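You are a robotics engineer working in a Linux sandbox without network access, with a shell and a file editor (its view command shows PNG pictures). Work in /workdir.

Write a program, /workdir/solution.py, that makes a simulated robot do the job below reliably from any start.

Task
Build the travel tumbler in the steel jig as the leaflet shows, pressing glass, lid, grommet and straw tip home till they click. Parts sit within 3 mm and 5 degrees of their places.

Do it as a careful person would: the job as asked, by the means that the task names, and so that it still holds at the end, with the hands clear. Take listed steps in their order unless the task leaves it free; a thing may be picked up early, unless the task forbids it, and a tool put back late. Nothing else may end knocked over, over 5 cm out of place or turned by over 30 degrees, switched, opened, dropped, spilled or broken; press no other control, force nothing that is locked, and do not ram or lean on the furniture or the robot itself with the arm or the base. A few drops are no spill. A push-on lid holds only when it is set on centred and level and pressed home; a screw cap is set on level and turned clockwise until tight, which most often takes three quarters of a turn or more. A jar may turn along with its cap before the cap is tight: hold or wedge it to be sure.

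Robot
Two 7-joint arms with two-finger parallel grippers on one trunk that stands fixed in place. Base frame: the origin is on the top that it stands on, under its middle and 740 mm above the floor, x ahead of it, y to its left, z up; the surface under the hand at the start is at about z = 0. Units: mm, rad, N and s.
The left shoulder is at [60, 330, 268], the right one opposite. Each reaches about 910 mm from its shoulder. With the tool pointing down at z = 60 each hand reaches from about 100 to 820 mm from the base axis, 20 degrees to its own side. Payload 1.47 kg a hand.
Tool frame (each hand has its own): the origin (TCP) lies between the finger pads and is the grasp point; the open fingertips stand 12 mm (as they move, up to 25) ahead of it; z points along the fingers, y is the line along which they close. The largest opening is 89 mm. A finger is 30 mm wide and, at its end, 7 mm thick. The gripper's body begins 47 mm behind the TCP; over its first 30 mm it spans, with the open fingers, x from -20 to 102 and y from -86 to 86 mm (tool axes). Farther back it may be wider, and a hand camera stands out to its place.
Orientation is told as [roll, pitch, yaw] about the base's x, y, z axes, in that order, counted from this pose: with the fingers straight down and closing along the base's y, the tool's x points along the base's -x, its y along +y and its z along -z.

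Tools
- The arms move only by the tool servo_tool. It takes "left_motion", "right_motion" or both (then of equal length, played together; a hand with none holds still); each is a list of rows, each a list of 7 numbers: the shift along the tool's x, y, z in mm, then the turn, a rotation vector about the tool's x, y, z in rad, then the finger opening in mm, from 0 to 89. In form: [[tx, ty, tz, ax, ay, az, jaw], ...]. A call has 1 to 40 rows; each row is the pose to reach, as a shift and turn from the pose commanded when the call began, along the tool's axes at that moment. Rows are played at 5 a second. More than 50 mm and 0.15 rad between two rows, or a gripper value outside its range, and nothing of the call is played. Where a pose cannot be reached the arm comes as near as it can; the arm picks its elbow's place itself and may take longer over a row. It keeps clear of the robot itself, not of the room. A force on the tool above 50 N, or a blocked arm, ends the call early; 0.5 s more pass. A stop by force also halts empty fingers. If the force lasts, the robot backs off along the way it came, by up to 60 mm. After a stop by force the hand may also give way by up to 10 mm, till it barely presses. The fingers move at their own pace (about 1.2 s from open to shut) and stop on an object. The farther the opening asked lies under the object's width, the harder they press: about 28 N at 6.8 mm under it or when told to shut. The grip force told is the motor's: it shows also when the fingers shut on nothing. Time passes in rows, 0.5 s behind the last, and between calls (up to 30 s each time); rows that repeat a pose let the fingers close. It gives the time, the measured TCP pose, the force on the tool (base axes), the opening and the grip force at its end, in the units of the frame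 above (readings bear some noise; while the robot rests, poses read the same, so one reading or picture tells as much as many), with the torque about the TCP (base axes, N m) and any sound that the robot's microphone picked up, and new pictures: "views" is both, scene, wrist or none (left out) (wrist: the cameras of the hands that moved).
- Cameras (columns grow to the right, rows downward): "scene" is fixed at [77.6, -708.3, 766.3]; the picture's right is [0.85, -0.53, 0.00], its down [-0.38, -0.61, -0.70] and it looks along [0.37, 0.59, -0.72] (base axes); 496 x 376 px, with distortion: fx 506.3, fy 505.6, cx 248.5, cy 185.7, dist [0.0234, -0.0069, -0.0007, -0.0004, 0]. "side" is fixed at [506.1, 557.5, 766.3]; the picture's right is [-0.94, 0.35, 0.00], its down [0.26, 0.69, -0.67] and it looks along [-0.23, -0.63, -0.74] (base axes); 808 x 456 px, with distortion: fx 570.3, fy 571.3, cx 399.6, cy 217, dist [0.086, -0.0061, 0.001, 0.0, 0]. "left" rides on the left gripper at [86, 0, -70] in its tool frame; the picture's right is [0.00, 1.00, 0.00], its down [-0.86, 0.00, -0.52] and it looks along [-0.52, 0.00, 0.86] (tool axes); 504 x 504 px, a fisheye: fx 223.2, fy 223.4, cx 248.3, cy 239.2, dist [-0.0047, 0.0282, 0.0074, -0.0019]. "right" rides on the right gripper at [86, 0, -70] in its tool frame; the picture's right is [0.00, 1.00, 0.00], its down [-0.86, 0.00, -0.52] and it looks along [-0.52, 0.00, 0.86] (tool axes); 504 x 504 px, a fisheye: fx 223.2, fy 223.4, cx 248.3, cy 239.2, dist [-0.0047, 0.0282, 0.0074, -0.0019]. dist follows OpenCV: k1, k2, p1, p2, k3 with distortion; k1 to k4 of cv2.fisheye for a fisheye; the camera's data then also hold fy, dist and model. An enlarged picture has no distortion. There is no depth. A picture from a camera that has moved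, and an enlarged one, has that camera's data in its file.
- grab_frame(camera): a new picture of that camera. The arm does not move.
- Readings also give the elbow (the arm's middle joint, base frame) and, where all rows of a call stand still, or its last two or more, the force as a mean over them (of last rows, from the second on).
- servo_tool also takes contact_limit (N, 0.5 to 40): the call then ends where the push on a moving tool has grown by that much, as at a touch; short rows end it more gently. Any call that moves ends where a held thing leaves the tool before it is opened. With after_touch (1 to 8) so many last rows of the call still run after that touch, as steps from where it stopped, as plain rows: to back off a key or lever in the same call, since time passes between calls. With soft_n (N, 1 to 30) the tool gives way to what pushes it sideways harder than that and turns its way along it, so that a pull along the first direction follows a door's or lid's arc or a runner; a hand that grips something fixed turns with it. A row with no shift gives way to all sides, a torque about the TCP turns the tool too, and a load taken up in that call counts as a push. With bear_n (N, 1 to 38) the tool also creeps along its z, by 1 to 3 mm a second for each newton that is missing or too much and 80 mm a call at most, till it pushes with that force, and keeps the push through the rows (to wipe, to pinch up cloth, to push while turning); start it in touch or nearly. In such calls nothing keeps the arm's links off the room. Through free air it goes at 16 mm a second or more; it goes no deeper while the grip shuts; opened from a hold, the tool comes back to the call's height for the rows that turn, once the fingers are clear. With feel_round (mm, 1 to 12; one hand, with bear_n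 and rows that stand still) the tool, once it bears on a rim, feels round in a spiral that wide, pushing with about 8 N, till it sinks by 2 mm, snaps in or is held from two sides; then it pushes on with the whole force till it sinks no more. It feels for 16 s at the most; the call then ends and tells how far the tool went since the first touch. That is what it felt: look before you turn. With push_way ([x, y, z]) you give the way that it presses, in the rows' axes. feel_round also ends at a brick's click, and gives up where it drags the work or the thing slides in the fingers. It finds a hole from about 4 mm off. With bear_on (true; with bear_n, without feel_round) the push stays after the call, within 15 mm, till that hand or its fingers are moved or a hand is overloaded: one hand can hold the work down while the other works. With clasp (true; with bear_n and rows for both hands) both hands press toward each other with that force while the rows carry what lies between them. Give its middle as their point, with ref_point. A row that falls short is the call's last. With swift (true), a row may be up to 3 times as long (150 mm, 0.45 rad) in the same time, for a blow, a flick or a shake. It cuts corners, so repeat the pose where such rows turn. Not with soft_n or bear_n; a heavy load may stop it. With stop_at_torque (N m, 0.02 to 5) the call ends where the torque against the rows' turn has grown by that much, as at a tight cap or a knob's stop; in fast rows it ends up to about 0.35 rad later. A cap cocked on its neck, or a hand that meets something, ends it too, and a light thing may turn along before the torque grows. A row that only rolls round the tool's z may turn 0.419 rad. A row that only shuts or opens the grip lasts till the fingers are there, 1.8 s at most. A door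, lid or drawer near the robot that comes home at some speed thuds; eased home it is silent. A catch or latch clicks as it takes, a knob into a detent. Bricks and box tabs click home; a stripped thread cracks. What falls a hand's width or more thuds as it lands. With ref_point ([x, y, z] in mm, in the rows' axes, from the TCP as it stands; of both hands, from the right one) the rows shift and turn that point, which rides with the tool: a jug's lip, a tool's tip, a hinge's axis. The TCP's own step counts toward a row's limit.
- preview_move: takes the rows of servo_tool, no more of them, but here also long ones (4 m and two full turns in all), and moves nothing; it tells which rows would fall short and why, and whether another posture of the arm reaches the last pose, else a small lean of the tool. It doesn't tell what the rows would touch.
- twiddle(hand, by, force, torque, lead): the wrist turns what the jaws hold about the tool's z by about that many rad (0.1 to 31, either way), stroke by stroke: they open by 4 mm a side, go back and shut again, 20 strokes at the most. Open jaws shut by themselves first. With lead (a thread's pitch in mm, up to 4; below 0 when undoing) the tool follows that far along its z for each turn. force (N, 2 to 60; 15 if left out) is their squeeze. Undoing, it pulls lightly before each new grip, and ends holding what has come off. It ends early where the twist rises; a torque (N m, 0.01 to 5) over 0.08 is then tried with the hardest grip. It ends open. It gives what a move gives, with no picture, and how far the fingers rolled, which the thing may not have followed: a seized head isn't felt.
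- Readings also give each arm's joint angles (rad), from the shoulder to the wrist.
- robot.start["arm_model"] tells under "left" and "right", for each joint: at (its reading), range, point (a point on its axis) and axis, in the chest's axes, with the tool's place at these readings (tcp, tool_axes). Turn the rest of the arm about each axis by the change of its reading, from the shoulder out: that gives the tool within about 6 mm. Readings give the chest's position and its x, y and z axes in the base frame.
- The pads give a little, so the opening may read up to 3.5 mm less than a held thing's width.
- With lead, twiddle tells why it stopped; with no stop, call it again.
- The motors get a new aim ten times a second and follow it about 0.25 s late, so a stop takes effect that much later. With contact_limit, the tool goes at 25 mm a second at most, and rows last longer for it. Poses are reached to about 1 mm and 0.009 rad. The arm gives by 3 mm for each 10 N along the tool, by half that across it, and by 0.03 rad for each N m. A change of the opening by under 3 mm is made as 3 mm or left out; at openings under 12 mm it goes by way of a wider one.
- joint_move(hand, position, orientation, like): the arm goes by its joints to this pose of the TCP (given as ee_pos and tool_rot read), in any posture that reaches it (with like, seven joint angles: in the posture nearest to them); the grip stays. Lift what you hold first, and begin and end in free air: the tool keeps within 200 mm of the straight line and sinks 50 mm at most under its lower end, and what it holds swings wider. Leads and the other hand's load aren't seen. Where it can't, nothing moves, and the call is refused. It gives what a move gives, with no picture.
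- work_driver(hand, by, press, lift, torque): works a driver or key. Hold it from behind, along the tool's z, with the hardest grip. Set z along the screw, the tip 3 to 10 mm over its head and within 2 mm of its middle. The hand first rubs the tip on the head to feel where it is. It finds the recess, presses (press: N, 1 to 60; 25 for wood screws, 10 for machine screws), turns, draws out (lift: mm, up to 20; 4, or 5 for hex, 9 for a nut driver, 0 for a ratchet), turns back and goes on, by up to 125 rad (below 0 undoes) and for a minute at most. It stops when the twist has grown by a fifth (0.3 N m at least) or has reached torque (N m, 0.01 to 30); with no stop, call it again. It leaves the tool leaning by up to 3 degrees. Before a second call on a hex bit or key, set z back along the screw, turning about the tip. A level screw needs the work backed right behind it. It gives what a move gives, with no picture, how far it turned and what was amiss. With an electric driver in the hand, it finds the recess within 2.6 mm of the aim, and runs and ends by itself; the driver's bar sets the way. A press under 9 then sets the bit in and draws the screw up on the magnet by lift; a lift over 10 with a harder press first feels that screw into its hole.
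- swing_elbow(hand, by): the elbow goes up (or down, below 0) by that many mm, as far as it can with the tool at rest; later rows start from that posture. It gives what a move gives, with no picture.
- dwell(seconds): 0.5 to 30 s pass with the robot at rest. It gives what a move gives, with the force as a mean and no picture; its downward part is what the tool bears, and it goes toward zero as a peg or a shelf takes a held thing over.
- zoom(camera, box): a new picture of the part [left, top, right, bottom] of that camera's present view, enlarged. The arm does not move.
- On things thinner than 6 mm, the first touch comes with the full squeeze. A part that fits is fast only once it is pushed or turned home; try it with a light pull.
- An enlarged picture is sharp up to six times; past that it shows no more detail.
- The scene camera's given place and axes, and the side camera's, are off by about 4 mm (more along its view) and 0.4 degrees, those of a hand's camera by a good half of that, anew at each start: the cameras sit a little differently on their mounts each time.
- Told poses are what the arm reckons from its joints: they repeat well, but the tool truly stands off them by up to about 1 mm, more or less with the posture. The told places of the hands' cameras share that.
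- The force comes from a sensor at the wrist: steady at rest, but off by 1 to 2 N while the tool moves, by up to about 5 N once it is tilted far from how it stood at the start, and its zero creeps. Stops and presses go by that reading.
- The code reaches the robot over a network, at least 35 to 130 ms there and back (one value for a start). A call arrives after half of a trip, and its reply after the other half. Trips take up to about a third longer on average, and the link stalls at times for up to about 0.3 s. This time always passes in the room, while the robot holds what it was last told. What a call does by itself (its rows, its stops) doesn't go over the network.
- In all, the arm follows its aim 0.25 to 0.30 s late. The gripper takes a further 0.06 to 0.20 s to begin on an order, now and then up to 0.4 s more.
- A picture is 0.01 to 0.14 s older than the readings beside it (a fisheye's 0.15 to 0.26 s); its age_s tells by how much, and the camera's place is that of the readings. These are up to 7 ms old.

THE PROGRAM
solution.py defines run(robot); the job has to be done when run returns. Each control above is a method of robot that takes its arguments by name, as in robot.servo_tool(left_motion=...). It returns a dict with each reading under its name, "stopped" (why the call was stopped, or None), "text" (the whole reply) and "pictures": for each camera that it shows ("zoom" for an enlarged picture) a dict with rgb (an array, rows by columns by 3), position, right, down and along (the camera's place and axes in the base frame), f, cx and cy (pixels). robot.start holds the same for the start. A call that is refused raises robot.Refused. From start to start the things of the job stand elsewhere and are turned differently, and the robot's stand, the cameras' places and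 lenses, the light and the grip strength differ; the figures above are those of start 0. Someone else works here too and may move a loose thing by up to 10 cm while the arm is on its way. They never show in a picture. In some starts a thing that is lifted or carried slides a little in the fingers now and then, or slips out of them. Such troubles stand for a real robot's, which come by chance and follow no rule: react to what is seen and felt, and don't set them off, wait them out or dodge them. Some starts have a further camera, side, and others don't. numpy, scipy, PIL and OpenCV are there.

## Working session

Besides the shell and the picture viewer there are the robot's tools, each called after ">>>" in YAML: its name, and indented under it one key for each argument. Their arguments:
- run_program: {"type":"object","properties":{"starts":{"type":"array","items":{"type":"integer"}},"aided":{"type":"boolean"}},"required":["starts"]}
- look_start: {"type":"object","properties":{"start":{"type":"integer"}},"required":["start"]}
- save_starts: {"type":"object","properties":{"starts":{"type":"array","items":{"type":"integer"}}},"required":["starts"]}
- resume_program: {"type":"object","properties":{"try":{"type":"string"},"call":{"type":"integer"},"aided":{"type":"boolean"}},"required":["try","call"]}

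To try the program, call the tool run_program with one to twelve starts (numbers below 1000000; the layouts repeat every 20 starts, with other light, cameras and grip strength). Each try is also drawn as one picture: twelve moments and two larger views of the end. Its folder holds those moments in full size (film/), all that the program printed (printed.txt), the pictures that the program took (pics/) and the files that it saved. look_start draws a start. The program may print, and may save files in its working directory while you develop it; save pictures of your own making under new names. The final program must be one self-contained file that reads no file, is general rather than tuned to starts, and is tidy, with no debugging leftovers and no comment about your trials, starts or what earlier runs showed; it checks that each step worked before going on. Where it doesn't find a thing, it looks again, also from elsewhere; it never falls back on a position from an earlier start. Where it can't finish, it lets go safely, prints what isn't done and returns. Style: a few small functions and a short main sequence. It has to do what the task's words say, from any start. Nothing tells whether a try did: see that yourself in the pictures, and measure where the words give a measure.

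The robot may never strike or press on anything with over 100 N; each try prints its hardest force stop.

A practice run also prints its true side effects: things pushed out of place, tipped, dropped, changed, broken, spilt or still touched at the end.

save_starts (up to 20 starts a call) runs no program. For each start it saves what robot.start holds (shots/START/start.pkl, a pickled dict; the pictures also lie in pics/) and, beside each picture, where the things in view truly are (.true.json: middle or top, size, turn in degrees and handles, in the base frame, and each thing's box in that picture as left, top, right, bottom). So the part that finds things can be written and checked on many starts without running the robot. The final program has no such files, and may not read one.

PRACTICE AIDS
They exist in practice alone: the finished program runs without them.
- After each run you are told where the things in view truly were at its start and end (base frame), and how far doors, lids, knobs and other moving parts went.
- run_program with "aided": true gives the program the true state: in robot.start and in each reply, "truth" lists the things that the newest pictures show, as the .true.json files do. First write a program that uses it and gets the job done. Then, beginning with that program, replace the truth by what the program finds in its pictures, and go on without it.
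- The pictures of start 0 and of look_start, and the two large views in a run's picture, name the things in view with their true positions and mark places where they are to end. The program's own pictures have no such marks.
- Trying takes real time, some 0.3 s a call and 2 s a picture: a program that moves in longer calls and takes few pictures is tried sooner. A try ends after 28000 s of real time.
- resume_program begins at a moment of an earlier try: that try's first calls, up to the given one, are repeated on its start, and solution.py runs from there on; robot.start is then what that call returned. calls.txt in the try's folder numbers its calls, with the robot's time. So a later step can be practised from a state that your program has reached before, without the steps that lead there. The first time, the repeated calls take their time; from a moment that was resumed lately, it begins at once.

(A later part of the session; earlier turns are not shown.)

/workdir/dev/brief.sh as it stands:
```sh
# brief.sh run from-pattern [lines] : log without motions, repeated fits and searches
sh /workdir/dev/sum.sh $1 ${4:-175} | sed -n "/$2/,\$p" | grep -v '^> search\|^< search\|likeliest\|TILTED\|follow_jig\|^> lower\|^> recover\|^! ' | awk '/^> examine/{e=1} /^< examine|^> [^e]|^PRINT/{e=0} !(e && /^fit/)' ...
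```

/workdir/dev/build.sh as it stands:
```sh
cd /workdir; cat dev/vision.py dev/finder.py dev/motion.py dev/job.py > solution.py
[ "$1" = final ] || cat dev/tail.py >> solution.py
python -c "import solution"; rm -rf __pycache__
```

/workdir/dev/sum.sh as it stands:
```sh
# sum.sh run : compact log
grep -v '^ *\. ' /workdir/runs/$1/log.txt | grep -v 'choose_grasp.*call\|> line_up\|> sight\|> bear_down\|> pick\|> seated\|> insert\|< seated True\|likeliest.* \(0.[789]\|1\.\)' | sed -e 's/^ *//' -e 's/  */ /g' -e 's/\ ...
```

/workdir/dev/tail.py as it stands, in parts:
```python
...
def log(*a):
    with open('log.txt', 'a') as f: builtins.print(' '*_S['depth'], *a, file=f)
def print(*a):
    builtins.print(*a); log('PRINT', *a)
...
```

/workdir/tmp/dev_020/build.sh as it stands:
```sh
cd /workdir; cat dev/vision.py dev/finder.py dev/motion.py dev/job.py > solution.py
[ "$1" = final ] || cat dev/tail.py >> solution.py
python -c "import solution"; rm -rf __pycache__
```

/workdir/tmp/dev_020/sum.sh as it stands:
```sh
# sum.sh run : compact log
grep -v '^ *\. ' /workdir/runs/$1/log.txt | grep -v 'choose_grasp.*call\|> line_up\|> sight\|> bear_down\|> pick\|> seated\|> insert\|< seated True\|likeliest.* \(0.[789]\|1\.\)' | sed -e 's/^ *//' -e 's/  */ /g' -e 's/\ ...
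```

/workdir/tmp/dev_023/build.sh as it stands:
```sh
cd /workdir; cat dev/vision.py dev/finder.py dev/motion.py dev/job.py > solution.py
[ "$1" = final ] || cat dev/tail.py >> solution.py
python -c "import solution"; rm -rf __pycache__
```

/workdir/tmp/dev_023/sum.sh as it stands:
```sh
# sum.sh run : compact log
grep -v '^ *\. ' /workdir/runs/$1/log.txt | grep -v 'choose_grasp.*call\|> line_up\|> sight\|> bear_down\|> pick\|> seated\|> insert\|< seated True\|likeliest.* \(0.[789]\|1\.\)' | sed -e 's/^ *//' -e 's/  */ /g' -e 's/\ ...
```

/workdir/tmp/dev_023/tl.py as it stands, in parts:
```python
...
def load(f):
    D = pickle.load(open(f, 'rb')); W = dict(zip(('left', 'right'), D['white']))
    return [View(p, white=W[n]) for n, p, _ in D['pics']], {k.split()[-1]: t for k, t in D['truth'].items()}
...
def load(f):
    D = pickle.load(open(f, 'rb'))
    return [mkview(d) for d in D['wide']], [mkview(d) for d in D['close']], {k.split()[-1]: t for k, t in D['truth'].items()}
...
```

>>> resume_program:
  try: "035_start142"
  call: 199
  aided: true

```text
start 142: the program ran to its end; ended at 604 s after 120 calls; force stops 0; side effects: none; picture: runs/036_start142/film.png
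truly, at the start (base frame, mm): steel jig middle [278.0, 48.0, 11.0], turned -41.0 degrees; silicone boot middle [286.0, 234.0, 19.0], turned 100.0 degrees; cork band middle [394.0, 252.0, 26.0], turned 100.0 degrees; carry ring middle [270.0, 325.0, 11.0], turned 160.0 degrees; long steel straw middle [391.0, -249.0, 103.0], turned 88.0 degrees; slim tumbler glass middle [379.0, 345.0, 70.0], turned 100.0 degrees; tumbler lid middle [393.0, -157.0, 19.0], turned 88.0 degrees; straw grommet middle [283.0, -154.0, 15.0], turned 88.0 degrees; straw tip middle [281.0, -246.0, 21.0], turned 88.0 degrees; tumbler leaflet middle [591.0, 15.0, 133.0], turned -85.0 degrees; red lid tray middle [337.0, -202.0, 15.0], turned -92.0 degrees; red body tray middle [332.0, 289.0, 7.0], turned -80.0 degrees; tea towel middle [490.0, -499.0, 23.0], its own corners [[623.0, -412.0, 22.0], [606.0, -496.0, 1.0], [393.0, -536.0, 1.0], [514.0, -472.0, 45.0]], 24% lying open
truly, at the end (base frame, mm): steel jig middle [278.0, 48.0, 11.0], turned -41.0 degrees; silicone boot middle [278.0, 48.0, 26.0], turned 104.0 degrees; cork band middle [278.0, 48.0, 95.0], turned 102.0 degrees; carry ring middle [278.0, 37.0, 122.0], turned -87.0 degrees; long steel straw middle [277.0, 47.0, 118.0], turned 85.0 degrees; slim tumbler glass middle [278.0, 48.0, 81.0], turned 101.0 degrees; tumbler lid middle [278.0, 48.0, 151.0], turned 88.0 degrees; straw grommet middle [278.0, 48.0, 164.0], turned -167.0 degrees; straw tip middle [278.0, 48.0, 220.0], turned 88.0 degrees; tea towel middle [490.0, -499.0, 23.0], its own corners [[623.0, -412.0, 22.0], [606.0, -496.0, 1.0], [393.0, -536.0, 1.0], [514.0, -472.0, 45.0]], 24% lying open; red body tray middle [332.0, 289.0, 7.0], turned -80.0 degrees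; red lid tray middle [337.0, -202.0, 15.0], turned -92.0 degrees
Trying again: the grommet is not where it was
Trying again: the grommet is not where it was
```

```bash
cd /workdir && sh dev/brief.sh 036_start142 'install right grommet' 50 140
```

```text
> install right grommet call 0
< choose_grasp (4.71,0,0)
PRINT Trying again: the grommet is not where it was
> locate right grommet False call 4
< choose_grasp (4.71,0,0)
PRINT Trying again: the grommet is not where it was
> locate right grommet True call 15
> examine right grommet@[298.3 -201.2 14.5] t0 m0.00 call 20
< examine grommet@[297.4 -200.9 14.] t66 m0.92
< choose_grasp (2.17,1.15,0)
fit grommet m0.84 mid [296.4 -200.9 15.1] moved [-1. -0. 1.1] tilt [30.4 -43.2] ERR [-0.6 1.1 0.1] T 65 35.0 #31
fit grommet m0.86 mid [281.6 36.8 200.2] moved [0.4 -0.5 0.8] tilt [0.5 -2.8] ERR [0.6 -0.2 0.2] T 2 -165.0 #40
fit grommet m0.86 mid [281.6 36.8 200.1] moved [0.4 -0.5 6.7] tilt [0.5 -2.8] ERR [0.6 -0.2 0.1] T 2 -165.0 #40
fit lid m0.97 mid [279. 47. 150.6] moved [1. -1.3 0.1] tilt [0. -0.] ERR [1. -0. -0.4] T 0 88.0 #40
< sight 1.67
< lower True
> settle right grommet call 47
fit grommet m0.98 mid [278.2 46.9 165.] moved [-0.7 -0.1 1.5] tilt [-0. -0.3] ERR [0.2 -0.1 -0.] T 0 -167.0 #48
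fit grommet m0.99 mid [278.3 46.9 165.1] moved [-0.3 0.4 -3.1] tilt [-0. -0.3] ERR [0.3 -0.1 0.1] T 0 -167.0 #48
> push_home right grommet 0 call 48
< push_home True
fit grommet m0.85 mid [277.8 48.8 164.2] moved [-1.2 1.8 0.7] tilt [-0.2 -1.5] ERR [-0.2 0.8 0.2] T 0 -167.0 #63
fit grommet m0.84 mid [277.8 48.8 164.2] moved [-0.4 1.9 -0.9] tilt [-0.2 -1.6] ERR [-0.2 0.8 0.2] T 0 -167.0 #63
> install right straw call 63
< choose_grasp (4.71,0,0)
fit straw m0.90 mid [391.1 -248.3 102.2] moved [-0.9 0.7 -0.3] tilt [-0.1 -0.6] ERR [0.1 0.7 -0.8] T 0 88.0 #67
fit straw m0.89 mid [391.1 -250.7 97.9] moved [-0.9 -1.7 0.4] tilt [-0. -1.] ERR [0.1 -1.7 -5.1] T 0 88.0 #67
fit straw m0.73 mid [323.8 99.9 319.7] moved [0.3 -1.2 0.] tilt [-0.7 0.3] ERR [0.8 -0.1 -0.3] T 1 88.0 #74
fit straw m0.73 mid [323.8 99.8 319.5] moved [0.2 -1.4 5.9] tilt [-0.7 0.3] ERR [0.8 -0.2 -0.5] T 1 88.0 #74
fit straw m0.52 mid [323.8 98.4 314.1] moved [0.3 -2.7 6.4] tilt [-0.6 0.5] ERR [0.8 -1.6 -5.9] T 1 88.0 #74
fit straw m0.57 mid [324. 98.2 294.3] moved [0.3 -2.9 -7.3] tilt [-0.6 4.2] ERR [1. -1.8 -25.7] T 1 88.0 #74
fit straw m0.56 mid [324. 97.2 292.6] moved [0.3 -4. -3.] tilt [-0.6 3.9] ERR [1. -2.8 -27.4] T 1 88.0 #74
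fit straw m0.54 mid [324.1 95.8 285.] moved [0.4 -5.4 -4.6] tilt [-0.6 4.5] ERR [1.1 -4.2 -35.] T 1 88.0 #74
fit lid m0.74 mid [277.7 48.6 150.5] moved [-1.3 1.6 -0.1] tilt [-0. -0.] ERR [-0.3 0.6 -0.5] T 0 88.0 #74
< sight 2.11
< lower True
> settle right straw call 82
fit straw m0.92 mid [278. 51.4 118.3] moved [0.3 2.8 0.8] tilt [0.2 -1.6] ERR [-0. 3.4 0.3] T 0 88.0 #83
fit straw m0.92 mid [278. 51.2 118.2] moved [-0.3 2.8 1.1] tilt [0.2 -1.5] ERR [-0. 3.2 0.2] T 0 88.0 #83
> plumb right straw call 83
fit lid m0.72 mid [277. 48.6 150.4] moved [-0.6 0.1 -0.1] tilt [0.1 -0.1] ERR [-1. 0.6 -0.6] T 0 88.0 #86
fit straw m0.87 mid [278.8 48.8 117.5] moved [0.5 0.1 0.] tilt [-0.7 -0.3] ERR [0.8 0.8 -0.5] T 0 88.0 #87
> install right tip call 87
< choose_grasp (4.71,0,0)
fit tip m0.94 mid [280.9 -246.1 21.] moved [-1.1 -0.1 0.] tilt [-0. 0.] ERR [-0.1 -0.1 0.] T 0 88.0 #91
fit tip m0.75 mid [280.9 -248.3 17.8] moved [-1.1 -2.3 1.8] tilt [0.1 -0.2] ERR [-0.1 -2.3 -3.2] T 0 88.0 #91
fit tip m0.87 mid [277.7 41.5 273.4] moved [-0.4 -0.8 -0.6] tilt [-0.7 -0.] ERR [-0.3 -0.5 -0.6] T 1 88.0 #98
fit tip m0.87 mid [277.7 41.5 273.3] moved [-0.4 -0.9 5.4] tilt [-0.7 -0.1] ERR [-0.3 -0.5 -0.7] T 1 88.0 #98
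fit straw m0.79 mid [277.8 50.7 117.2] moved [-0.9 1.9 -0.3] tilt [0.1 -1.5] ERR [-0.2 2.7 -0.8] T 0 88.0 #98
< sight 0.87
```

```bash
cd /workdir; sh dev/build.sh; cat > dev/stats.sh <<'EOF'
# stats.sh batch : one line a run
for d in /workdir/runs/$1_*; do f=$d/log.txt; echo "${d##*start}: $(grep -c '< lower False' $f)F $(grep -c '> push_home' $f)P $(grep -c '> sight' $f)S $(grep -c '> search' $f)Q $(grep -c '> calibrate' $f)/$(grep -c 'calib worst' $f)C e$(grep -o ' e[0-9]* ' $f | tr -d ' e' | sort -n | head -1) $(grep 'WATCH moved\|heard: .*pop\|leant\|out of reach' $f | sed -e 's/^ *//' -e 's/\.0//g' -e 's/WATCH moved//' | cut -c1-70 | head -3 | tr '\n' ';')"; done
EOF
```

```text
(no output)
```

>>> run_program:
  starts: [152,153,154,155,156,157,158,159,160,161,162,163]
  aided: true

```text
start 152: the program ran to its end; ended at 544 s after 287 calls; force stops 0; side effects: none; picture: runs/037_start152/film.png
truly, at the start (base frame, mm): steel jig middle [401.0, -50.0, 11.0], turned -83.0 degrees; silicone boot middle [280.0, 167.0, 19.0], turned 89.0 degrees; cork band middle [390.0, 164.0, 26.0], turned 89.0 degrees; carry ring middle [282.0, 260.0, 11.0], turned 149.0 degrees; long steel straw middle [400.0, -314.0, 103.0], turned 95.0 degrees; slim tumbler glass middle [392.0, 258.0, 70.0], turned 89.0 degrees; tumbler lid middle [393.0, -222.0, 19.0], turned 95.0 degrees; straw grommet middle [283.0, -231.0, 15.0], turned 95.0 degrees; straw tip middle [290.0, -323.0, 21.0], turned 95.0 degrees; tumbler leaflet middle [600.0, -52.0, 133.0], turned -91.0 degrees; red lid tray middle [341.0, -274.0, 15.0], turned -85.0 degrees; red body tray middle [336.0, 213.0, 7.0], turned -91.0 degrees; tea towel middle [490.0, -549.0, 23.0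], its own corners [[623.0, -462.0, 22.0], [606.0, -546.0, 1.0], [393.0, -586.0, 1.0], [514.0, -522.0, 45.0]], 24% lying open
truly, at the end (base frame, mm): steel jig middle [401.0, -50.0, 11.0], turned -83.0 degrees; silicone boot middle [402.0, -49.0, 26.0], turned 92.0 degrees; cork band middle [402.0, -49.0, 95.0], turned 88.0 degrees; carry ring middle [401.0, -61.0, 122.0], turned -92.0 degrees; long steel straw middle [403.0, -50.0, 118.0], turned 95.0 degrees; slim tumbler glass middle [402.0, -49.0, 81.0], turned 88.0 degrees; tumbler lid middle [402.0, -49.0, 151.0], turned 125.0 degrees; straw grommet middle [402.0, -49.0, 164.0], turned 90.0 degrees; straw tip middle [402.0, -50.0, 220.0], turned 91.0 degrees; tea towel middle [490.0, -549.0, 23.0], its own corners [[623.0, -462.0, 22.0], [606.0, -546.0, 1.0], [393.0, -586.0, 1.0], [514.0, -522.0, 45.0]], 24% lying open; red lid tray middle [343.0, -274.0, 15.0], turned -85.0 degrees; red body tray middle [336.0, 213.0, 7.0], turned -91.0 degrees
The tumbler is built.

start 153: the program ran to its end; ended at 559 s after 299 calls; force stops 0; side effects: none; picture: runs/037_start153/film.png
truly, at the start (base frame, mm): steel jig middle [358.0, 62.0, 11.0], turned 75.0 degrees; silicone boot middle [273.0, 249.0, 19.0], turned 85.0 degrees; cork band middle [382.0, 238.0, 26.0], turned 85.0 degrees; carry ring middle [281.0, 341.0, 11.0], turned 145.0 degrees; long steel straw middle [388.0, -281.0, 103.0], turned 83.0 degrees; slim tumbler glass middle [391.0, 332.0, 70.0], turned 85.0 degrees; tumbler lid middle [399.0, -190.0, 19.0], turned 83.0 degrees; straw grommet middle [290.0, -176.0, 15.0], turned 83.0 degrees; straw tip middle [279.0, -268.0, 21.0], turned 83.0 degrees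; red lid tray middle [339.0, -230.0, 15.0], turned -97.0 degrees; tumbler leaflet middle [593.0, 21.0, 133.0], turned -87.0 degrees; tea towel middle [490.0, -499.0, 23.0], its own corners [[623.0, -412.0, 22.0], [606.0, -496.0, 1.0], [393.0, -536.0, 1.0], [514.0, -472.0, 45.0]], 24% lying open; red body tray middle [332.0, 290.0, 7.0], turned -95.0 degrees
truly, at the end (base frame, mm): steel jig middle [358.0, 62.0, 11.0], turned 75.0 degrees; silicone boot middle [358.0, 62.0, 26.0], turned 69.0 degrees; cork band middle [358.0, 63.0, 95.0], turned 84.0 degrees; carry ring middle [358.0, 51.0, 122.0], turned -90.0 degrees; long steel straw middle [357.0, 63.0, 118.0], turned 76.0 degrees; slim tumbler glass middle [358.0, 62.0, 81.0], turned 79.0 degrees; tumbler lid middle [358.0, 62.0, 151.0], turned 83.0 degrees; straw grommet middle [358.0, 62.0, 164.0], turned 90.0 degrees; straw tip middle [357.0, 63.0, 219.0], turned 85.0 degrees; tea towel middle [490.0, -499.0, 23.0], its own corners [[623.0, -412.0, 22.0], [606.0, -496.0, 1.0], [393.0, -536.0, 1.0], [514.0, -472.0, 45.0]], 24% lying open; red body tray middle [332.0, 290.0, 7.0], turned -95.0 degrees; red lid tray middle [339.0, -230.0, 15.0], turned -97.0 degrees
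The tumbler is built.

start 154: the program ran to its end; ended at 574 s after 318 calls; force stops 0; side effects: none; picture: runs/037_start154/film.png
truly, at the start (base frame, mm): steel jig middle [260.0, 106.0, 11.0], turned -5.0 degrees; silicone boot middle [276.0, 355.0, 19.0], turned 80.0 degrees; cork band middle [384.0, 336.0, 26.0], turned 80.0 degrees; carry ring middle [292.0, 446.0, 11.0], turned 140.0 degrees; long steel straw middle [405.0, -141.0, 103.0], turned 98.0 degrees; slim tumbler glass middle [400.0, 429.0, 70.0], turned 80.0 degrees; tumbler lid middle [392.0, -50.0, 19.0], turned 98.0 degrees; straw grommet middle [283.0, -66.0, 15.0], turned 98.0 degrees; straw tip middle [296.0, -157.0, 21.0], turned 98.0 degrees; tumbler leaflet middle [612.0, 124.0, 133.0], turned -88.0 degrees; red body tray middle [338.0, 392.0, 7.0], turned -100.0 degrees; red lid tray middle [345.0, -105.0, 15.0], turned -82.0 degrees
truly, at the end (base frame, mm): steel jig middle [260.0, 106.0, 11.0], turned -5.0 degrees; silicone boot middle [260.0, 106.0, 26.0], turned 72.0 degrees; cork band middle [260.0, 106.0, 95.0], turned 80.0 degrees; carry ring middle [259.0, 95.0, 122.0], turned -92.0 degrees; long steel straw middle [259.0, 105.0, 118.0], turned 102.0 degrees; slim tumbler glass middle [260.0, 106.0, 81.0], turned 79.0 degrees; tumbler lid middle [260.0, 106.0, 151.0], turned 99.0 degrees; straw grommet middle [260.0, 106.0, 164.0], turned 115.0 degrees; straw tip middle [261.0, 107.0, 219.0], turned 98.0 degrees; red body tray middle [338.0, 392.0, 7.0], turned -100.0 degrees; tea towel middle [490.0, -399.0, 23.0], its own corners [[623.0, -312.0, 22.0], [606.0, -396.0, 1.0], [393.0, -436.0, 1.0], [513.0, -372.0, 45.0]], 24% lying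 open
The tumbler is built.

start 155: the program ran to its end; ended at 590 s after 303 calls; force stops 0; side effects: none; picture: runs/037_start155/film.png
truly, at the start (base frame, mm): steel jig middle [320.0, 43.0, 11.0], turned 125.0 degrees; silicone boot middle [228.0, 235.0, 19.0], turned 80.0 degrees; cork band middle [336.0, 216.0, 26.0], turned 80.0 degrees; carry ring middle [245.0, 327.0, 11.0], turned 140.0 degrees; long steel straw middle [353.0, -268.0, 103.0], turned 96.0 degrees; slim tumbler glass middle [353.0, 308.0, 70.0], turned 80.0 degrees; tumbler lid middle [343.0, -176.0, 19.0], turned 96.0 degrees; straw grommet middle [233.0, -189.0, 15.0], turned 96.0 degrees; straw tip middle [244.0, -280.0, 21.0], turned 96.0 degrees; tumbler leaflet middle [561.0, 28.0, 133.0], turned -88.0 degrees; red lid tray middle [293.0, -229.0, 15.0], turned -84.0 degrees; tea towel middle [440.0, -499.0, 23.0], its own corners [[573.0, -412.0, 22.0], [556.0, -496.0, 1.0], [343.0, -536.0, 1.0], [464.0, -472.0, 45.0]], 24% lying open; red body tray middle [290.0, 272.0, 7.0], turned -100.0 degrees
truly, at the end (base frame, mm): steel jig middle [320.0, 43.0, 11.0], turned 125.0 degrees; silicone boot middle [321.0, 44.0, 26.0], turned 59.0 degrees; cork band middle [321.0, 45.0, 95.0], turned 33.0 degrees; carry ring middle [320.0, 33.0, 122.0], turned -92.0 degrees; long steel straw middle [321.0, 43.0, 118.0], turned 96.0 degrees; slim tumbler glass middle [321.0, 44.0, 81.0], turned 79.0 degrees; tumbler lid middle [321.0, 44.0, 151.0], turned 96.0 degrees; straw grommet middle [321.0, 44.0, 164.0], turned 92.0 degrees; straw tip middle [321.0, 43.0, 219.0], turned 112.0 degrees; tea towel middle [440.0, -499.0, 23.0], its own corners [[573.0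, -412.0, 22.0], [556.0, -496.0, 1.0], [343.0, -536.0, 1.0], [464.0, -472.0, 45.0]], 24% lying open; red body tray middle [290.0, 272.0, 7.0], turned -100.0 degrees; red lid tray middle [294.0, -229.0, 15.0], turned -84.0 degrees
Trying again: the cork band is not where it was
The tumbler is built.

start 156: the program ran to its end; ended at 507 s after 275 calls; force stops 0; side effects: none; picture: runs/037_start156/film.png
truly, at the start (base frame, mm): steel jig middle [390.0, 78.0, 11.0], turned 37.0 degrees; silicone boot middle [293.0, 260.0, 19.0], turned 97.0 degrees; cork band middle [402.0, 273.0, 26.0], turned 97.0 degrees; carry ring middle [281.0, 352.0, 11.0], turned 157.0 degrees; long steel straw middle [397.0, -220.0, 103.0], turned 96.0 degrees; slim tumbler glass middle [390.0, 367.0, 70.0], turned 97.0 degrees; tumbler lid middle [388.0, -129.0, 19.0], turned 96.0 degrees; straw grommet middle [278.0, -141.0, 15.0], turned 96.0 degrees; straw tip middle [288.0, -232.0, 21.0], turned 96.0 degrees; red lid tray middle [338.0, -181.0, 15.0], turned -84.0 degrees; tumbler leaflet middle [608.0, 83.0, 133.0], turned -90.0 degrees; red body tray middle [341.0, 313.0, 7.0], turned -83.0 degrees; tea towel middle [490.0, -449.0, 23.0], its own corners [[623.0, -362.0, 22.0], [606.0, -446.0, 1.0], [393.0, -486.0, 1.0], [513.0, -422.0, 45.0]], 24% lying open
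truly, at the end (base frame, mm): steel jig middle [390.0, 78.0, 11.0], turned 37.0 degrees; silicone boot middle [390.0, 79.0, 26.0], turned 97.0 degrees; cork band middle [389.0, 79.0, 95.0], turned 100.0 degrees; carry ring middle [391.0, 67.0, 122.0], turned -88.0 degrees; long steel straw middle [389.0, 78.0, 118.0], turned 96.0 degrees; slim tumbler glass middle [390.0, 79.0, 81.0], turned 101.0 degrees; tumbler lid middle [390.0, 79.0, 151.0], turned 97.0 degrees; straw grommet middle [390.0, 79.0, 164.0], turned 89.0 degrees; straw tip middle [390.0, 78.0, 220.0], turned 96.0 degrees; tea towel middle [490.0, -449.0, 23.0], its own corners [[623.0, -362.0, 22.0], [606.0, -446.0, 1.0], [393.0, -486.0, 1.0], [513.0, -422.0, 45.0]], 24% lying open; red body tray middle [341.0, 313.0, 7.0], turned -83.0 degrees; red lid tray middle [338.0, -181.0, 15.0], turned -84.0 degrees
The tumbler is built.

start 157: the program ran to its end; ended at 567 s after 313 calls; force stops 0; side effects: none; picture: runs/037_start157/film.png
truly, at the start (base frame, mm): steel jig middle [398.0, -98.0, 11.0], turned 67.0 degrees; silicone boot middle [274.0, 171.0, 19.0], turned 78.0 degrees; cork band middle [382.0, 149.0, 26.0], turned 78.0 degrees; carry ring middle [293.0, 262.0, 11.0], turned 138.0 degrees; long steel straw middle [400.0, -373.0, 103.0], turned 86.0 degrees; slim tumbler glass middle [401.0, 241.0, 70.0], turned 78.0 degrees; tumbler lid middle [407.0, -281.0, 19.0], turned 86.0 degrees; straw grommet middle [297.0, -273.0, 15.0], turned 86.0 degrees; straw tip middle [290.0, -364.0, 21.0], turned 86.0 degrees; tumbler leaflet middle [600.0, -101.0, 133.0], turned -95.0 degrees; red body tray middle [337.0, 206.0, 7.0], turned -102.0 degrees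; red lid tray middle [348.0, -324.0, 15.0], turned -94.0 degrees; tea towel middle [490.0, -599.0, 23.0], its own corners [[623.0, -512.0, 22.0], [606.0, -596.0, 1.0], [393.0, -636.0, 1.0], [514.0, -572.0, 45.0]], 24% lying open
truly, at the end (base frame, mm): steel jig middle [398.0, -98.0, 11.0], turned 67.0 degrees; silicone boot middle [398.0, -98.0, 26.0], turned 82.0 degrees; cork band middle [398.0, -98.0, 95.0], turned 79.0 degrees; carry ring middle [398.0, -109.0, 122.0], turned -89.0 degrees; long steel straw middle [397.0, -99.0, 118.0], turned 85.0 degrees; slim tumbler glass middle [398.0, -98.0, 81.0], turned 85.0 degrees; tumbler lid middle [398.0, -98.0, 151.0], turned 86.0 degrees; straw grommet middle [398.0, -98.0, 164.0], turned 90.0 degrees; straw tip middle [398.0, -99.0, 219.0], turned 86.0 degrees; tea towel middle [490.0, -599.0, 23.0], its own corners [[623.0, -512.0, 22.0], [606.0, -596.0, 1.0], [393.0, -636.0, 1.0], [514.0, -572.0, 45.0]], 24% lying open; red lid tray middle [348.0, -324.0, 15.0], turned -94.0 degrees; red body tray middle [337.0, 206.0, 7.0], turned -102.0 degrees
The tumbler is built.

start 158: the program ran to its end; ended at 548 s after 286 calls; force stops 0; side effects: none; picture: runs/037_start158/film.png
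truly, at the start (base frame, mm): steel jig middle [263.0, 37.0, 11.0], turned 78.0 degrees; silicone boot middle [227.0, 267.0, 19.0], turned 82.0 degrees; cork band middle [336.0, 251.0, 26.0], turned 82.0 degrees; carry ring middle [240.0, 359.0, 11.0], turned 142.0 degrees; long steel straw middle [345.0, -232.0, 103.0], turned 86.0 degrees; slim tumbler glass middle [349.0, 344.0, 70.0], turned 82.0 degrees; tumbler lid middle [351.0, -141.0, 19.0], turned 86.0 degrees; straw grommet middle [241.0, -134.0, 15.0], turned 86.0 degrees; straw tip middle [235.0, -225.0, 21.0], turned 86.0 degrees; red lid tray middle [293.0, -184.0, 15.0], turned -94.0 degrees; tumbler leaflet middle [563.0, 107.0, 133.0], turned -91.0 degrees; tea towel middle [440.0, -449.0, 23.0], its own corners [[573.0, -362.0, 22.0], [556.0, -446.0, 1.0], [343.0, -486.0, 1.0], [463.0, -422.0, 45.0]], 24% lying open; red body tray middle [288.0, 305.0, 7.0], turned -98.0 degrees
truly, at the end (base frame, mm): steel jig middle [263.0, 37.0, 11.0], turned 78.0 degrees; silicone boot middle [264.0, 37.0, 26.0], turned 115.0 degrees; cork band middle [264.0, 37.0, 95.0], turned 84.0 degrees; carry ring middle [263.0, 26.0, 122.0], turned -92.0 degrees; long steel straw middle [264.0, 36.0, 118.0], turned 86.0 degrees; slim tumbler glass middle [264.0, 37.0, 81.0], turned 82.0 degrees; tumbler lid middle [264.0, 37.0, 151.0], turned 86.0 degrees; straw grommet middle [264.0, 37.0, 164.0], turned 73.0 degrees; straw tip middle [264.0, 37.0, 219.0], turned 86.0 degrees; tea towel middle [440.0, -449.0, 23.0], its own corners [[573.0, -362.0, 22.0], [556.0, -446.0, 1.0], [343.0, -486.0, 1.0], [463.0, -422.0, 45.0]], 24% lying open; red body tray middle [288.0, 305.0, 7.0], turned -98.0 degrees; red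 lid tray middle [293.0, -184.0, 15.0], turned -94.0 degrees
The tumbler is built.

start 159: the program ran to its end; ended at 536 s after 304 calls; force stops 0; side effects: none; picture: runs/037_start159/film.png
truly, at the start (base frame, mm): steel jig middle [253.0, 57.0, 11.0], turned 97.0 degrees; silicone boot middle [271.0, 233.0, 19.0], turned 86.0 degrees; cork band middle [380.0, 225.0, 26.0], turned 86.0 degrees; carry ring middle [277.0, 325.0, 11.0], turned 146.0 degrees; long steel straw middle [406.0, -266.0, 103.0], turned 90.0 degrees; slim tumbler glass middle [387.0, 319.0, 70.0], turned 86.0 degrees; tumbler lid middle [405.0, -175.0, 19.0], turned 90.0 degrees; straw grommet middle [295.0, -175.0, 15.0], turned 90.0 degrees; straw tip middle [296.0, -267.0, 21.0], turned 90.0 degrees; red lid tray middle [351.0, -222.0, 15.0], turned -90.0 degrees; tumbler leaflet middle [615.0, 128.0, 133.0], turned -90.0 degrees; tea towel middle [490.0, -499.0, 23.0], its own corners [[623.0, -412.0, 22.0], [606.0, -496.0, 1.0], [393.0, -536.0, 1.0], [514.0, -472.0, 45.0]], 24% lying open; red body tray middle [329.0, 276.0, 7.0], turned -94.0 degrees
truly, at the end (base frame, mm): steel jig middle [253.0, 57.0, 11.0], turned 97.0 degrees; silicone boot middle [254.0, 57.0, 26.0], turned 91.0 degrees; cork band middle [254.0, 58.0, 95.0], turned 84.0 degrees; carry ring middle [253.0, 47.0, 122.0], turned -92.0 degrees; long steel straw middle [254.0, 57.0, 118.0], turned 92.0 degrees; slim tumbler glass middle [254.0, 57.0, 81.0], turned 86.0 degrees; tumbler lid middle [254.0, 57.0, 151.0], turned 96.0 degrees; straw grommet middle [254.0, 57.0, 164.0], turned 90.0 degrees; straw tip middle [254.0, 57.0, 219.0], turned 91.0 degrees; tea towel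 middle [490.0, -499.0, 23.0], its own corners [[623.0, -412.0, 22.0], [606.0, -496.0, 1.0], [393.0, -536.0, 1.0], [514.0, -472.0, 45.0]], 24% lying open; red body tray middle [329.0, 276.0, 7.0], turned -94.0 degrees; red lid tray middle [351.0, -222.0, 15.0], turned -90.0 degrees
The tumbler is built.

start 160: the program ran to its end; ended at 506 s after 270 calls; force stops 0; side effects: none; picture: runs/037_start160/film.png
truly, at the start (base frame, mm): steel jig middle [343.0, -47.0, 11.0], turned 84.0 degrees; silicone boot middle [262.0, 152.0, 19.0], turned 71.0 degrees; cork band middle [366.0, 116.0, 26.0], turned 71.0 degrees; carry ring middle [292.0, 239.0, 11.0], turned 131.0 degrees; long steel straw middle [385.0, -354.0, 103.0], turned 88.0 degrees; slim tumbler glass middle [396.0, 205.0, 70.0], turned 71.0 degrees; tumbler lid middle [388.0, -262.0, 19.0], turned 88.0 degrees; straw grommet middle [278.0, -259.0, 15.0], turned 88.0 degrees; straw tip middle [275.0, -351.0, 21.0], turned 88.0 degrees; tumbler leaflet middle [590.0, -90.0, 133.0], turned -90.0 degrees; tea towel middle [490.0, -599.0, 23.0], its own corners [[623.0, -512.0, 22.0], [606.0, -596.0, 1.0], [393.0, -636.0, 1.0], [513.0, -572.0, 45.0]], 24% lying open; red lid tray middle [332.0, -308.0, 15.0], turned -92.0 degrees; red body tray middle [329.0, 178.0, 7.0], turned -109.0 degrees
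truly, at the end (base frame, mm): steel jig middle [343.0, -47.0, 11.0], turned 84.0 degrees; silicone boot middle [343.0, -47.0, 26.0], turned 67.0 degrees; cork band middle [343.0, -47.0, 95.0], turned 68.0 degrees; carry ring middle [342.0, -58.0, 122.0], turned -91.0 degrees; long steel straw middle [343.0, -47.0, 118.0], turned 79.0 degrees; slim tumbler glass middle [343.0, -47.0, 81.0], turned 72.0 degrees; tumbler lid middle [343.0, -47.0, 151.0], turned 88.0 degrees; straw grommet middle [343.0, -47.0, 164.0], turned 90.0 degrees; straw tip middle [343.0, -47.0, 219.0], turned 88.0 degrees; tea towel middle [490.0, -599.0, 23.0], its own corners [[623.0, -512.0, 22.0], [606.0, -596.0, 1.0], [393.0, -636.0, 1.0], [513.0, -572.0, 45.0]], 24% lying open; red lid tray middle [332.0, -308.0, 15.0], turned -92.0 degrees; red body tray middle [329.0, 178.0, 7.0], turned -109.0 degrees
The tumbler is built.

start 161: the program ran to its end; ended at 582 s after 306 calls; force stops 0; side effects: none; picture: runs/037_start161/film.png
truly, at the start (base frame, mm): steel jig middle [200.0, 73.0, 11.0], turned 96.0 degrees; silicone boot middle [232.0, 242.0, 19.0], turned 91.0 degrees; cork band middle [342.0, 244.0, 26.0], turned 91.0 degrees; carry ring middle [230.0, 335.0, 11.0], turned 151.0 degrees; long steel straw middle [349.0, -251.0, 103.0], turned 91.0 degrees; slim tumbler glass middle [340.0, 338.0, 70.0], turned 91.0 degrees; tumbler lid middle [348.0, -159.0, 19.0], turned 91.0 degrees; straw grommet middle [238.0, -160.0, 15.0], turned 91.0 degrees; straw tip middle [239.0, -252.0, 21.0], turned 91.0 degrees; red lid tray middle [294.0, -207.0, 15.0], turned -89.0 degrees; tumbler leaflet middle [563.0, 52.0, 133.0], turned -91.0 degrees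; tea towel middle [440.0, -499.0, 23.0], its own corners [[573.0, -412.0, 22.0], [556.0, -496.0, 1.0], [343.0, -536.0, 1.0], [464.0, -472.0, 45.0]], 24% lying open; red body tray middle [286.0, 290.0, 7.0], turned -89.0 degrees
truly, at the end (base frame, mm): steel jig middle [200.0, 73.0, 11.0], turned 96.0 degrees; silicone boot middle [201.0, 74.0, 26.0], turned 58.0 degrees; cork band middle [200.0, 74.0, 95.0], turned 89.0 degrees; carry ring middle [201.0, 63.0, 122.0], turned -90.0 degrees; long steel straw middle [201.0, 73.0, 118.0], turned 90.0 degrees; slim tumbler glass middle [201.0, 74.0, 81.0], turned 91.0 degrees; tumbler lid middle [201.0, 74.0, 151.0], turned 91.0 degrees; straw grommet middle [201.0, 74.0, 164.0], turned 92.0 degrees; straw tip middle [200.0, 73.0, 220.0], turned 91.0 degrees; tea towel middle [440.0, -499.0, 23.0], its own corners [[573.0, -412.0, 22.0], [556.0, -496.0, 1.0], [343.0, -536.0, 1.0], [464.0, -472.0, 45.0]], 24% lying open; red body tray middle [286.0, 290.0, 7.0], turned -89.0 degrees; red lid tray middle [294.0, -207.0, 15.0], turned -89.0 degrees
Trying again: the boot is not where it was
The tumbler is built.

start 162: the program ran to its end; ended at 589 s after 321 calls; force stops 0; side effects: none; picture: runs/037_start162/film.png
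truly, at the start (base frame, mm): steel jig middle [278.0, 48.0, 11.0], turned -41.0 degrees; silicone boot middle [286.0, 234.0, 19.0], turned 100.0 degrees; cork band middle [394.0, 252.0, 26.0], turned 100.0 degrees; carry ring middle [270.0, 325.0, 11.0], turned 160.0 degrees; long steel straw middle [391.0, -249.0, 103.0], turned 88.0 degrees; slim tumbler glass middle [379.0, 345.0, 70.0], turned 100.0 degrees; tumbler lid middle [393.0, -157.0, 19.0], turned 88.0 degrees; straw grommet middle [283.0, -154.0, 15.0], turned 88.0 degrees; straw tip middle [281.0, -246.0, 21.0], turned 88.0 degrees; tumbler leaflet middle [591.0, 15.0, 133.0], turned -85.0 degrees; red lid tray middle [337.0, -202.0, 15.0], turned -92.0 degrees; red body tray middle [332.0, 289.0, 7.0], turned -80.0 degrees; tea towel middle [490.0, -499.0, 23.0], its own corners [[623.0, -412.0, 22.0], [606.0, -496.0, 1.0], [393.0, -536.0, 1.0], [514.0, -472.0, 45.0]], 24% lying open
truly, at the end (base frame, mm): steel jig middle [278.0, 48.0, 11.0], turned -41.0 degrees; silicone boot middle [278.0, 48.0, 26.0], turned 98.0 degrees; cork band middle [277.0, 47.0, 95.0], turned 98.0 degrees; carry ring middle [278.0, 36.0, 122.0], turned -87.0 degrees; long steel straw middle [279.0, 47.0, 118.0], turned 89.0 degrees; slim tumbler glass middle [278.0, 48.0, 81.0], turned 98.0 degrees; tumbler lid middle [278.0, 48.0, 151.0], turned 88.0 degrees; straw grommet middle [278.0, 48.0, 164.0], turned 90.0 degrees; straw tip middle [278.0, 47.0, 220.0], turned 88.0 degrees; tea towel middle [490.0, -499.0, 23.0], its own corners [[623.0, -412.0, 22.0], [606.0, -496.0, 1.0], [393.0, -536.0, 1.0], [514.0, -472.0, 45.0]], 24% lying open; red body tray middle [332.0, 289.0, 7.0], turned -80.0 degrees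; red lid tray middle [337.0, -202.0, 15.0], turned -92.0 degrees
The tumbler is built.

start 163: the program ran to its end; ended at 581 s after 315 calls; force stops 0; side effects: none; picture: runs/037_start163/film.png
truly, at the start (base frame, mm): steel jig middle [226.0, 146.0, 11.0], turned 136.0 degrees; silicone boot middle [232.0, 347.0, 19.0], turned 93.0 degrees; cork band middle [342.0, 352.0, 26.0], turned 93.0 degrees; carry ring middle [228.0, 439.0, 11.0], turned 153.0 degrees; long steel straw middle [357.0, -187.0, 103.0], turned 91.0 degrees; slim tumbler glass middle [337.0, 446.0, 70.0], turned 93.0 degrees; tumbler lid middle [356.0, -95.0, 19.0], turned 91.0 degrees; straw grommet middle [246.0, -96.0, 15.0], turned 91.0 degrees; straw tip middle [247.0, -188.0, 21.0], turned 91.0 degrees; tumbler leaflet middle [548.0, 171.0, 133.0], turned -95.0 degrees; red lid tray middle [302.0, -142.0, 15.0], turned -89.0 degrees; red body tray middle [285.0, 396.0, 7.0], turned -87.0 degrees; tea towel middle [440.0, -399.0, 23.0], its own corners [[573.0, -312.0, 22.0], [556.0, -396.0, 1.0], [343.0, -436.0, 1.0], [463.0, -372.0, 45.0]], 24% lying open
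truly, at the end (base frame, mm): steel jig middle [226.0, 146.0, 11.0], turned 136.0 degrees; silicone boot middle [227.0, 146.0, 26.0], turned 116.0 degrees; cork band middle [228.0, 146.0, 95.0], turned 93.0 degrees; carry ring middle [228.0, 135.0, 122.0], turned -90.0 degrees; long steel straw middle [226.0, 146.0, 118.0], turned 90.0 degrees; slim tumbler glass middle [227.0, 146.0, 81.0], turned 91.0 degrees; tumbler lid middle [227.0, 146.0, 151.0], turned 90.0 degrees; straw grommet middle [227.0, 146.0, 164.0], turned 91.0 degrees; straw tip middle [227.0, 146.0, 219.0], turned 91.0 degrees; tea towel middle [440.0, -399.0, 23.0], its own corners [[573.0, -312.0, 22.0], [556.0, -396.0, 1.0], [343.0, -436.0, 1.0], [463.0, -372.0, 45.0]], 24% lying open; red body tray middle [285.0, 396.0, 7.0], turned -87.0 degrees; tumbler leaflet middle [548.0, 171.0, 133.0], turned -95.0 degrees
The tumbler is built.
```

```bash
cd /workdir; sh dev/stats.sh 037; ls tmp | head -60; ls start0/pics shots/0 shots/0/pics; python -c "
import json; d=json.load(open('shots/0/pics/000_scene.true.json')); print(json.dumps(d)[:1500])"
```

```text
152: 0F 2P 8S 2Q 2/2C e456 
153: 0F 3P 8S 2Q 2/2C e446 
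154: 0F 3P 10S 2Q 2/2C e444 
155: 0F 2P 8S 3Q 2/2C e463  band [336, 216, 26] [341, 304, 26];
156: 0F 1P 8S 2Q 2/2C e467 
157: 0F 4P 8S 2Q 2/2C e427 
158: 0F 1P 8S 2Q 2/2C e444 
159: 0F 3P 8S 2Q 2/2C e467 
160: 0F 1P 9S 2Q 2/2C e471 
161: 0F 2P 8S 3Q 2/2C e449  boot [232, 242, 19] [260, 232, 19];
162: 0F 4P 9S 2Q 2/2C e341 
163: 0F 4P 8S 2Q 2/2C e372 
a.png
b.png
dev_020
dev_023
dev_027
dev_030
m.jpg
m.png
m_left0.png
m_left1.png
m_right0.png
m_right1.png
m_scene0.png
m_scene1.png
o1.txt
o2.txt
shots/0:
pics
start.pkl

shots/0/pics:
000_left.json
000_left.png
000_left.true.json
000_right.json
000_right.png
000_right.true.json
000_scene.json
000_scene.png
000_scene.true.json
000_side.json
000_side.png
000_side.true.json

start0/pics:
000_left.json
000_left.png
000_right.json
000_right.png
000_scene.json
000_scene.png
000_side.json
000_side.png
{"time_s": 0.0, "things": [{"name": "steel jig", "centre": [343.0, -47.0, 11.0], "size": [110.0, 110.0, 22.0], "yaw": 84.0, "tilt": 0, "foot_top_z": [0.0, 22.0], "box": [161, 176, 215, 222]}, {"name": "silicone boot", "centre": [262.0, 152.0, 19.0], "size": [59.0, 59.0, 28.0], "yaw": 71.0, "tilt": 0, "foot_top_z": [5.0, 33.0], "box": [99, 141, 128, 168]}, {"name": "cork band", "centre": [366.0, 116.0, 26.0], "size": [57.0, 57.0, 42.0], "yaw": 71.0, "tilt": 0, "foot_top_z": [5.0, 47.0], "box": [149, 130, 178, 161]}, {"name": "carry ring", "centre": [292.0, 239.0, 11.0], "size": [80.0, 57.0, 12.0], "yaw": 131.0, "tilt": 0, "foot_top_z": [5.0, 17.0], "box": [96, 122, 131, 141]}, {"name": "long steel straw", "centre": [385.0, -354.0, 103.0], "size": [8.0, 8.0, 195.0], "yaw": 88.0, "tilt": 0, "foot_top_z": [5.0, 200.0], "box": [291, 229, 303, 298]}, {"name": "slim tumbler glass", "centre": [396.0, 205.0, 70.0], "size": [53.0, 53.0, 130.0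], "yaw": 71.0, "tilt": 0, "foot_top_z": [5.0, 135.0], "box": [142, 73, 171, 132]}, {"name": "tumbler lid", "centre": [388.0, -262.0, 19.0], "size": [55.0, 55.0, 27.0], "yaw": 88.0, "tilt": 0, "foot_top_z": [5.0, 32.0], "box": [249, 244, 280, 274]}, {"name": "straw grommet", "centre": [278.0, -259.0, 15.0], "size": [25.0, 24.0, 19.0], "yaw": 88.0, "tilt": 0, "foot_top_z": [5.0, 24.0], "box": [203, 279, 218, 294]}, {"name": "straw tip", "centre": [276.0, -351.0, 21.0], "size": [15.0, 15.0, 32.0], "yaw": 88.0, "tilt": 0, "foot_top_z": [5.0, 37.0], "b
```

View /workdir/runs/037_start163/film.png

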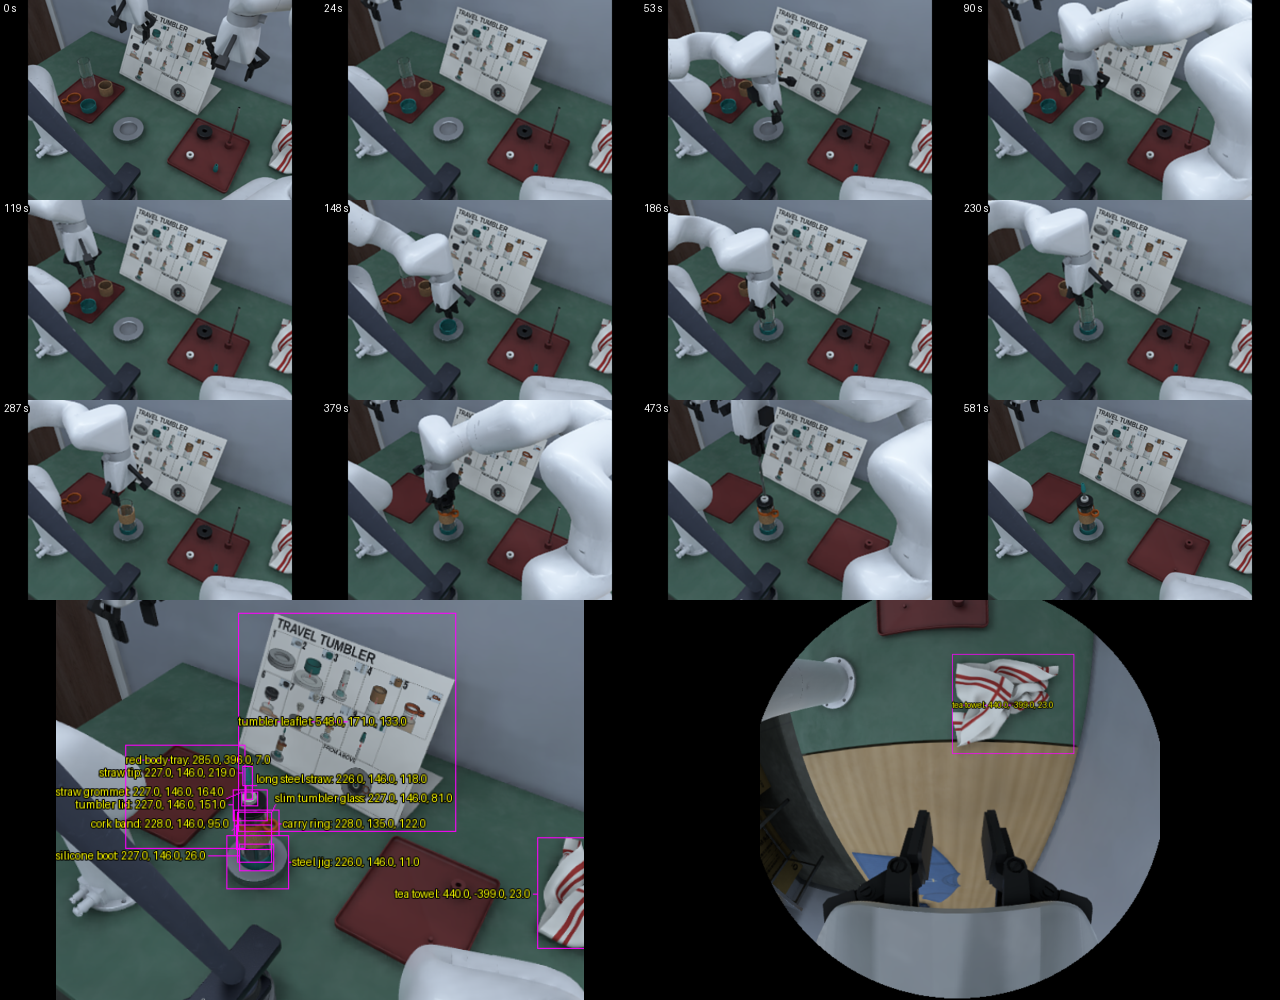

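```bash
cd /workdir && sh dev/build.sh final && wc -l solution.py && python -c "import ast;ast.parse(open('solution.py').read())" && (python -m pyflakes solution.py || true) && awk 'length>110' solution.py | wc -l && grep -n -i -E "open\(|pickle|imwrite|truth|debug|start [0-9]|trial" solution.py | head -20
```

```text
1265 solution.py
43
301:    trials = np.stack(np.meshgrid(*ticks), -1).reshape(-1, 6) @ ways.T
302:    cost = ((trials + state) ** 2).sum(1)
303:    trials = trials[np.argsort(cost)[:20000]]
304:    spots = uv + np.einsum("nij,kj->kni", slopes, trials) * scale
306:    return trials[np.argmax(score - 0.004 * ((trials + state) ** 2).sum(1))]
454:            trials = states + spread * dice.normal(size=states.shape) * [10, 10, 10, 0.4, 0.4, 0.4]
455:            new = misfit(trials)
456:            states, costs = np.where((new < costs)[:, None], trials, states), np.minimum(new, costs)
python3.13: No module named pyflakes
```

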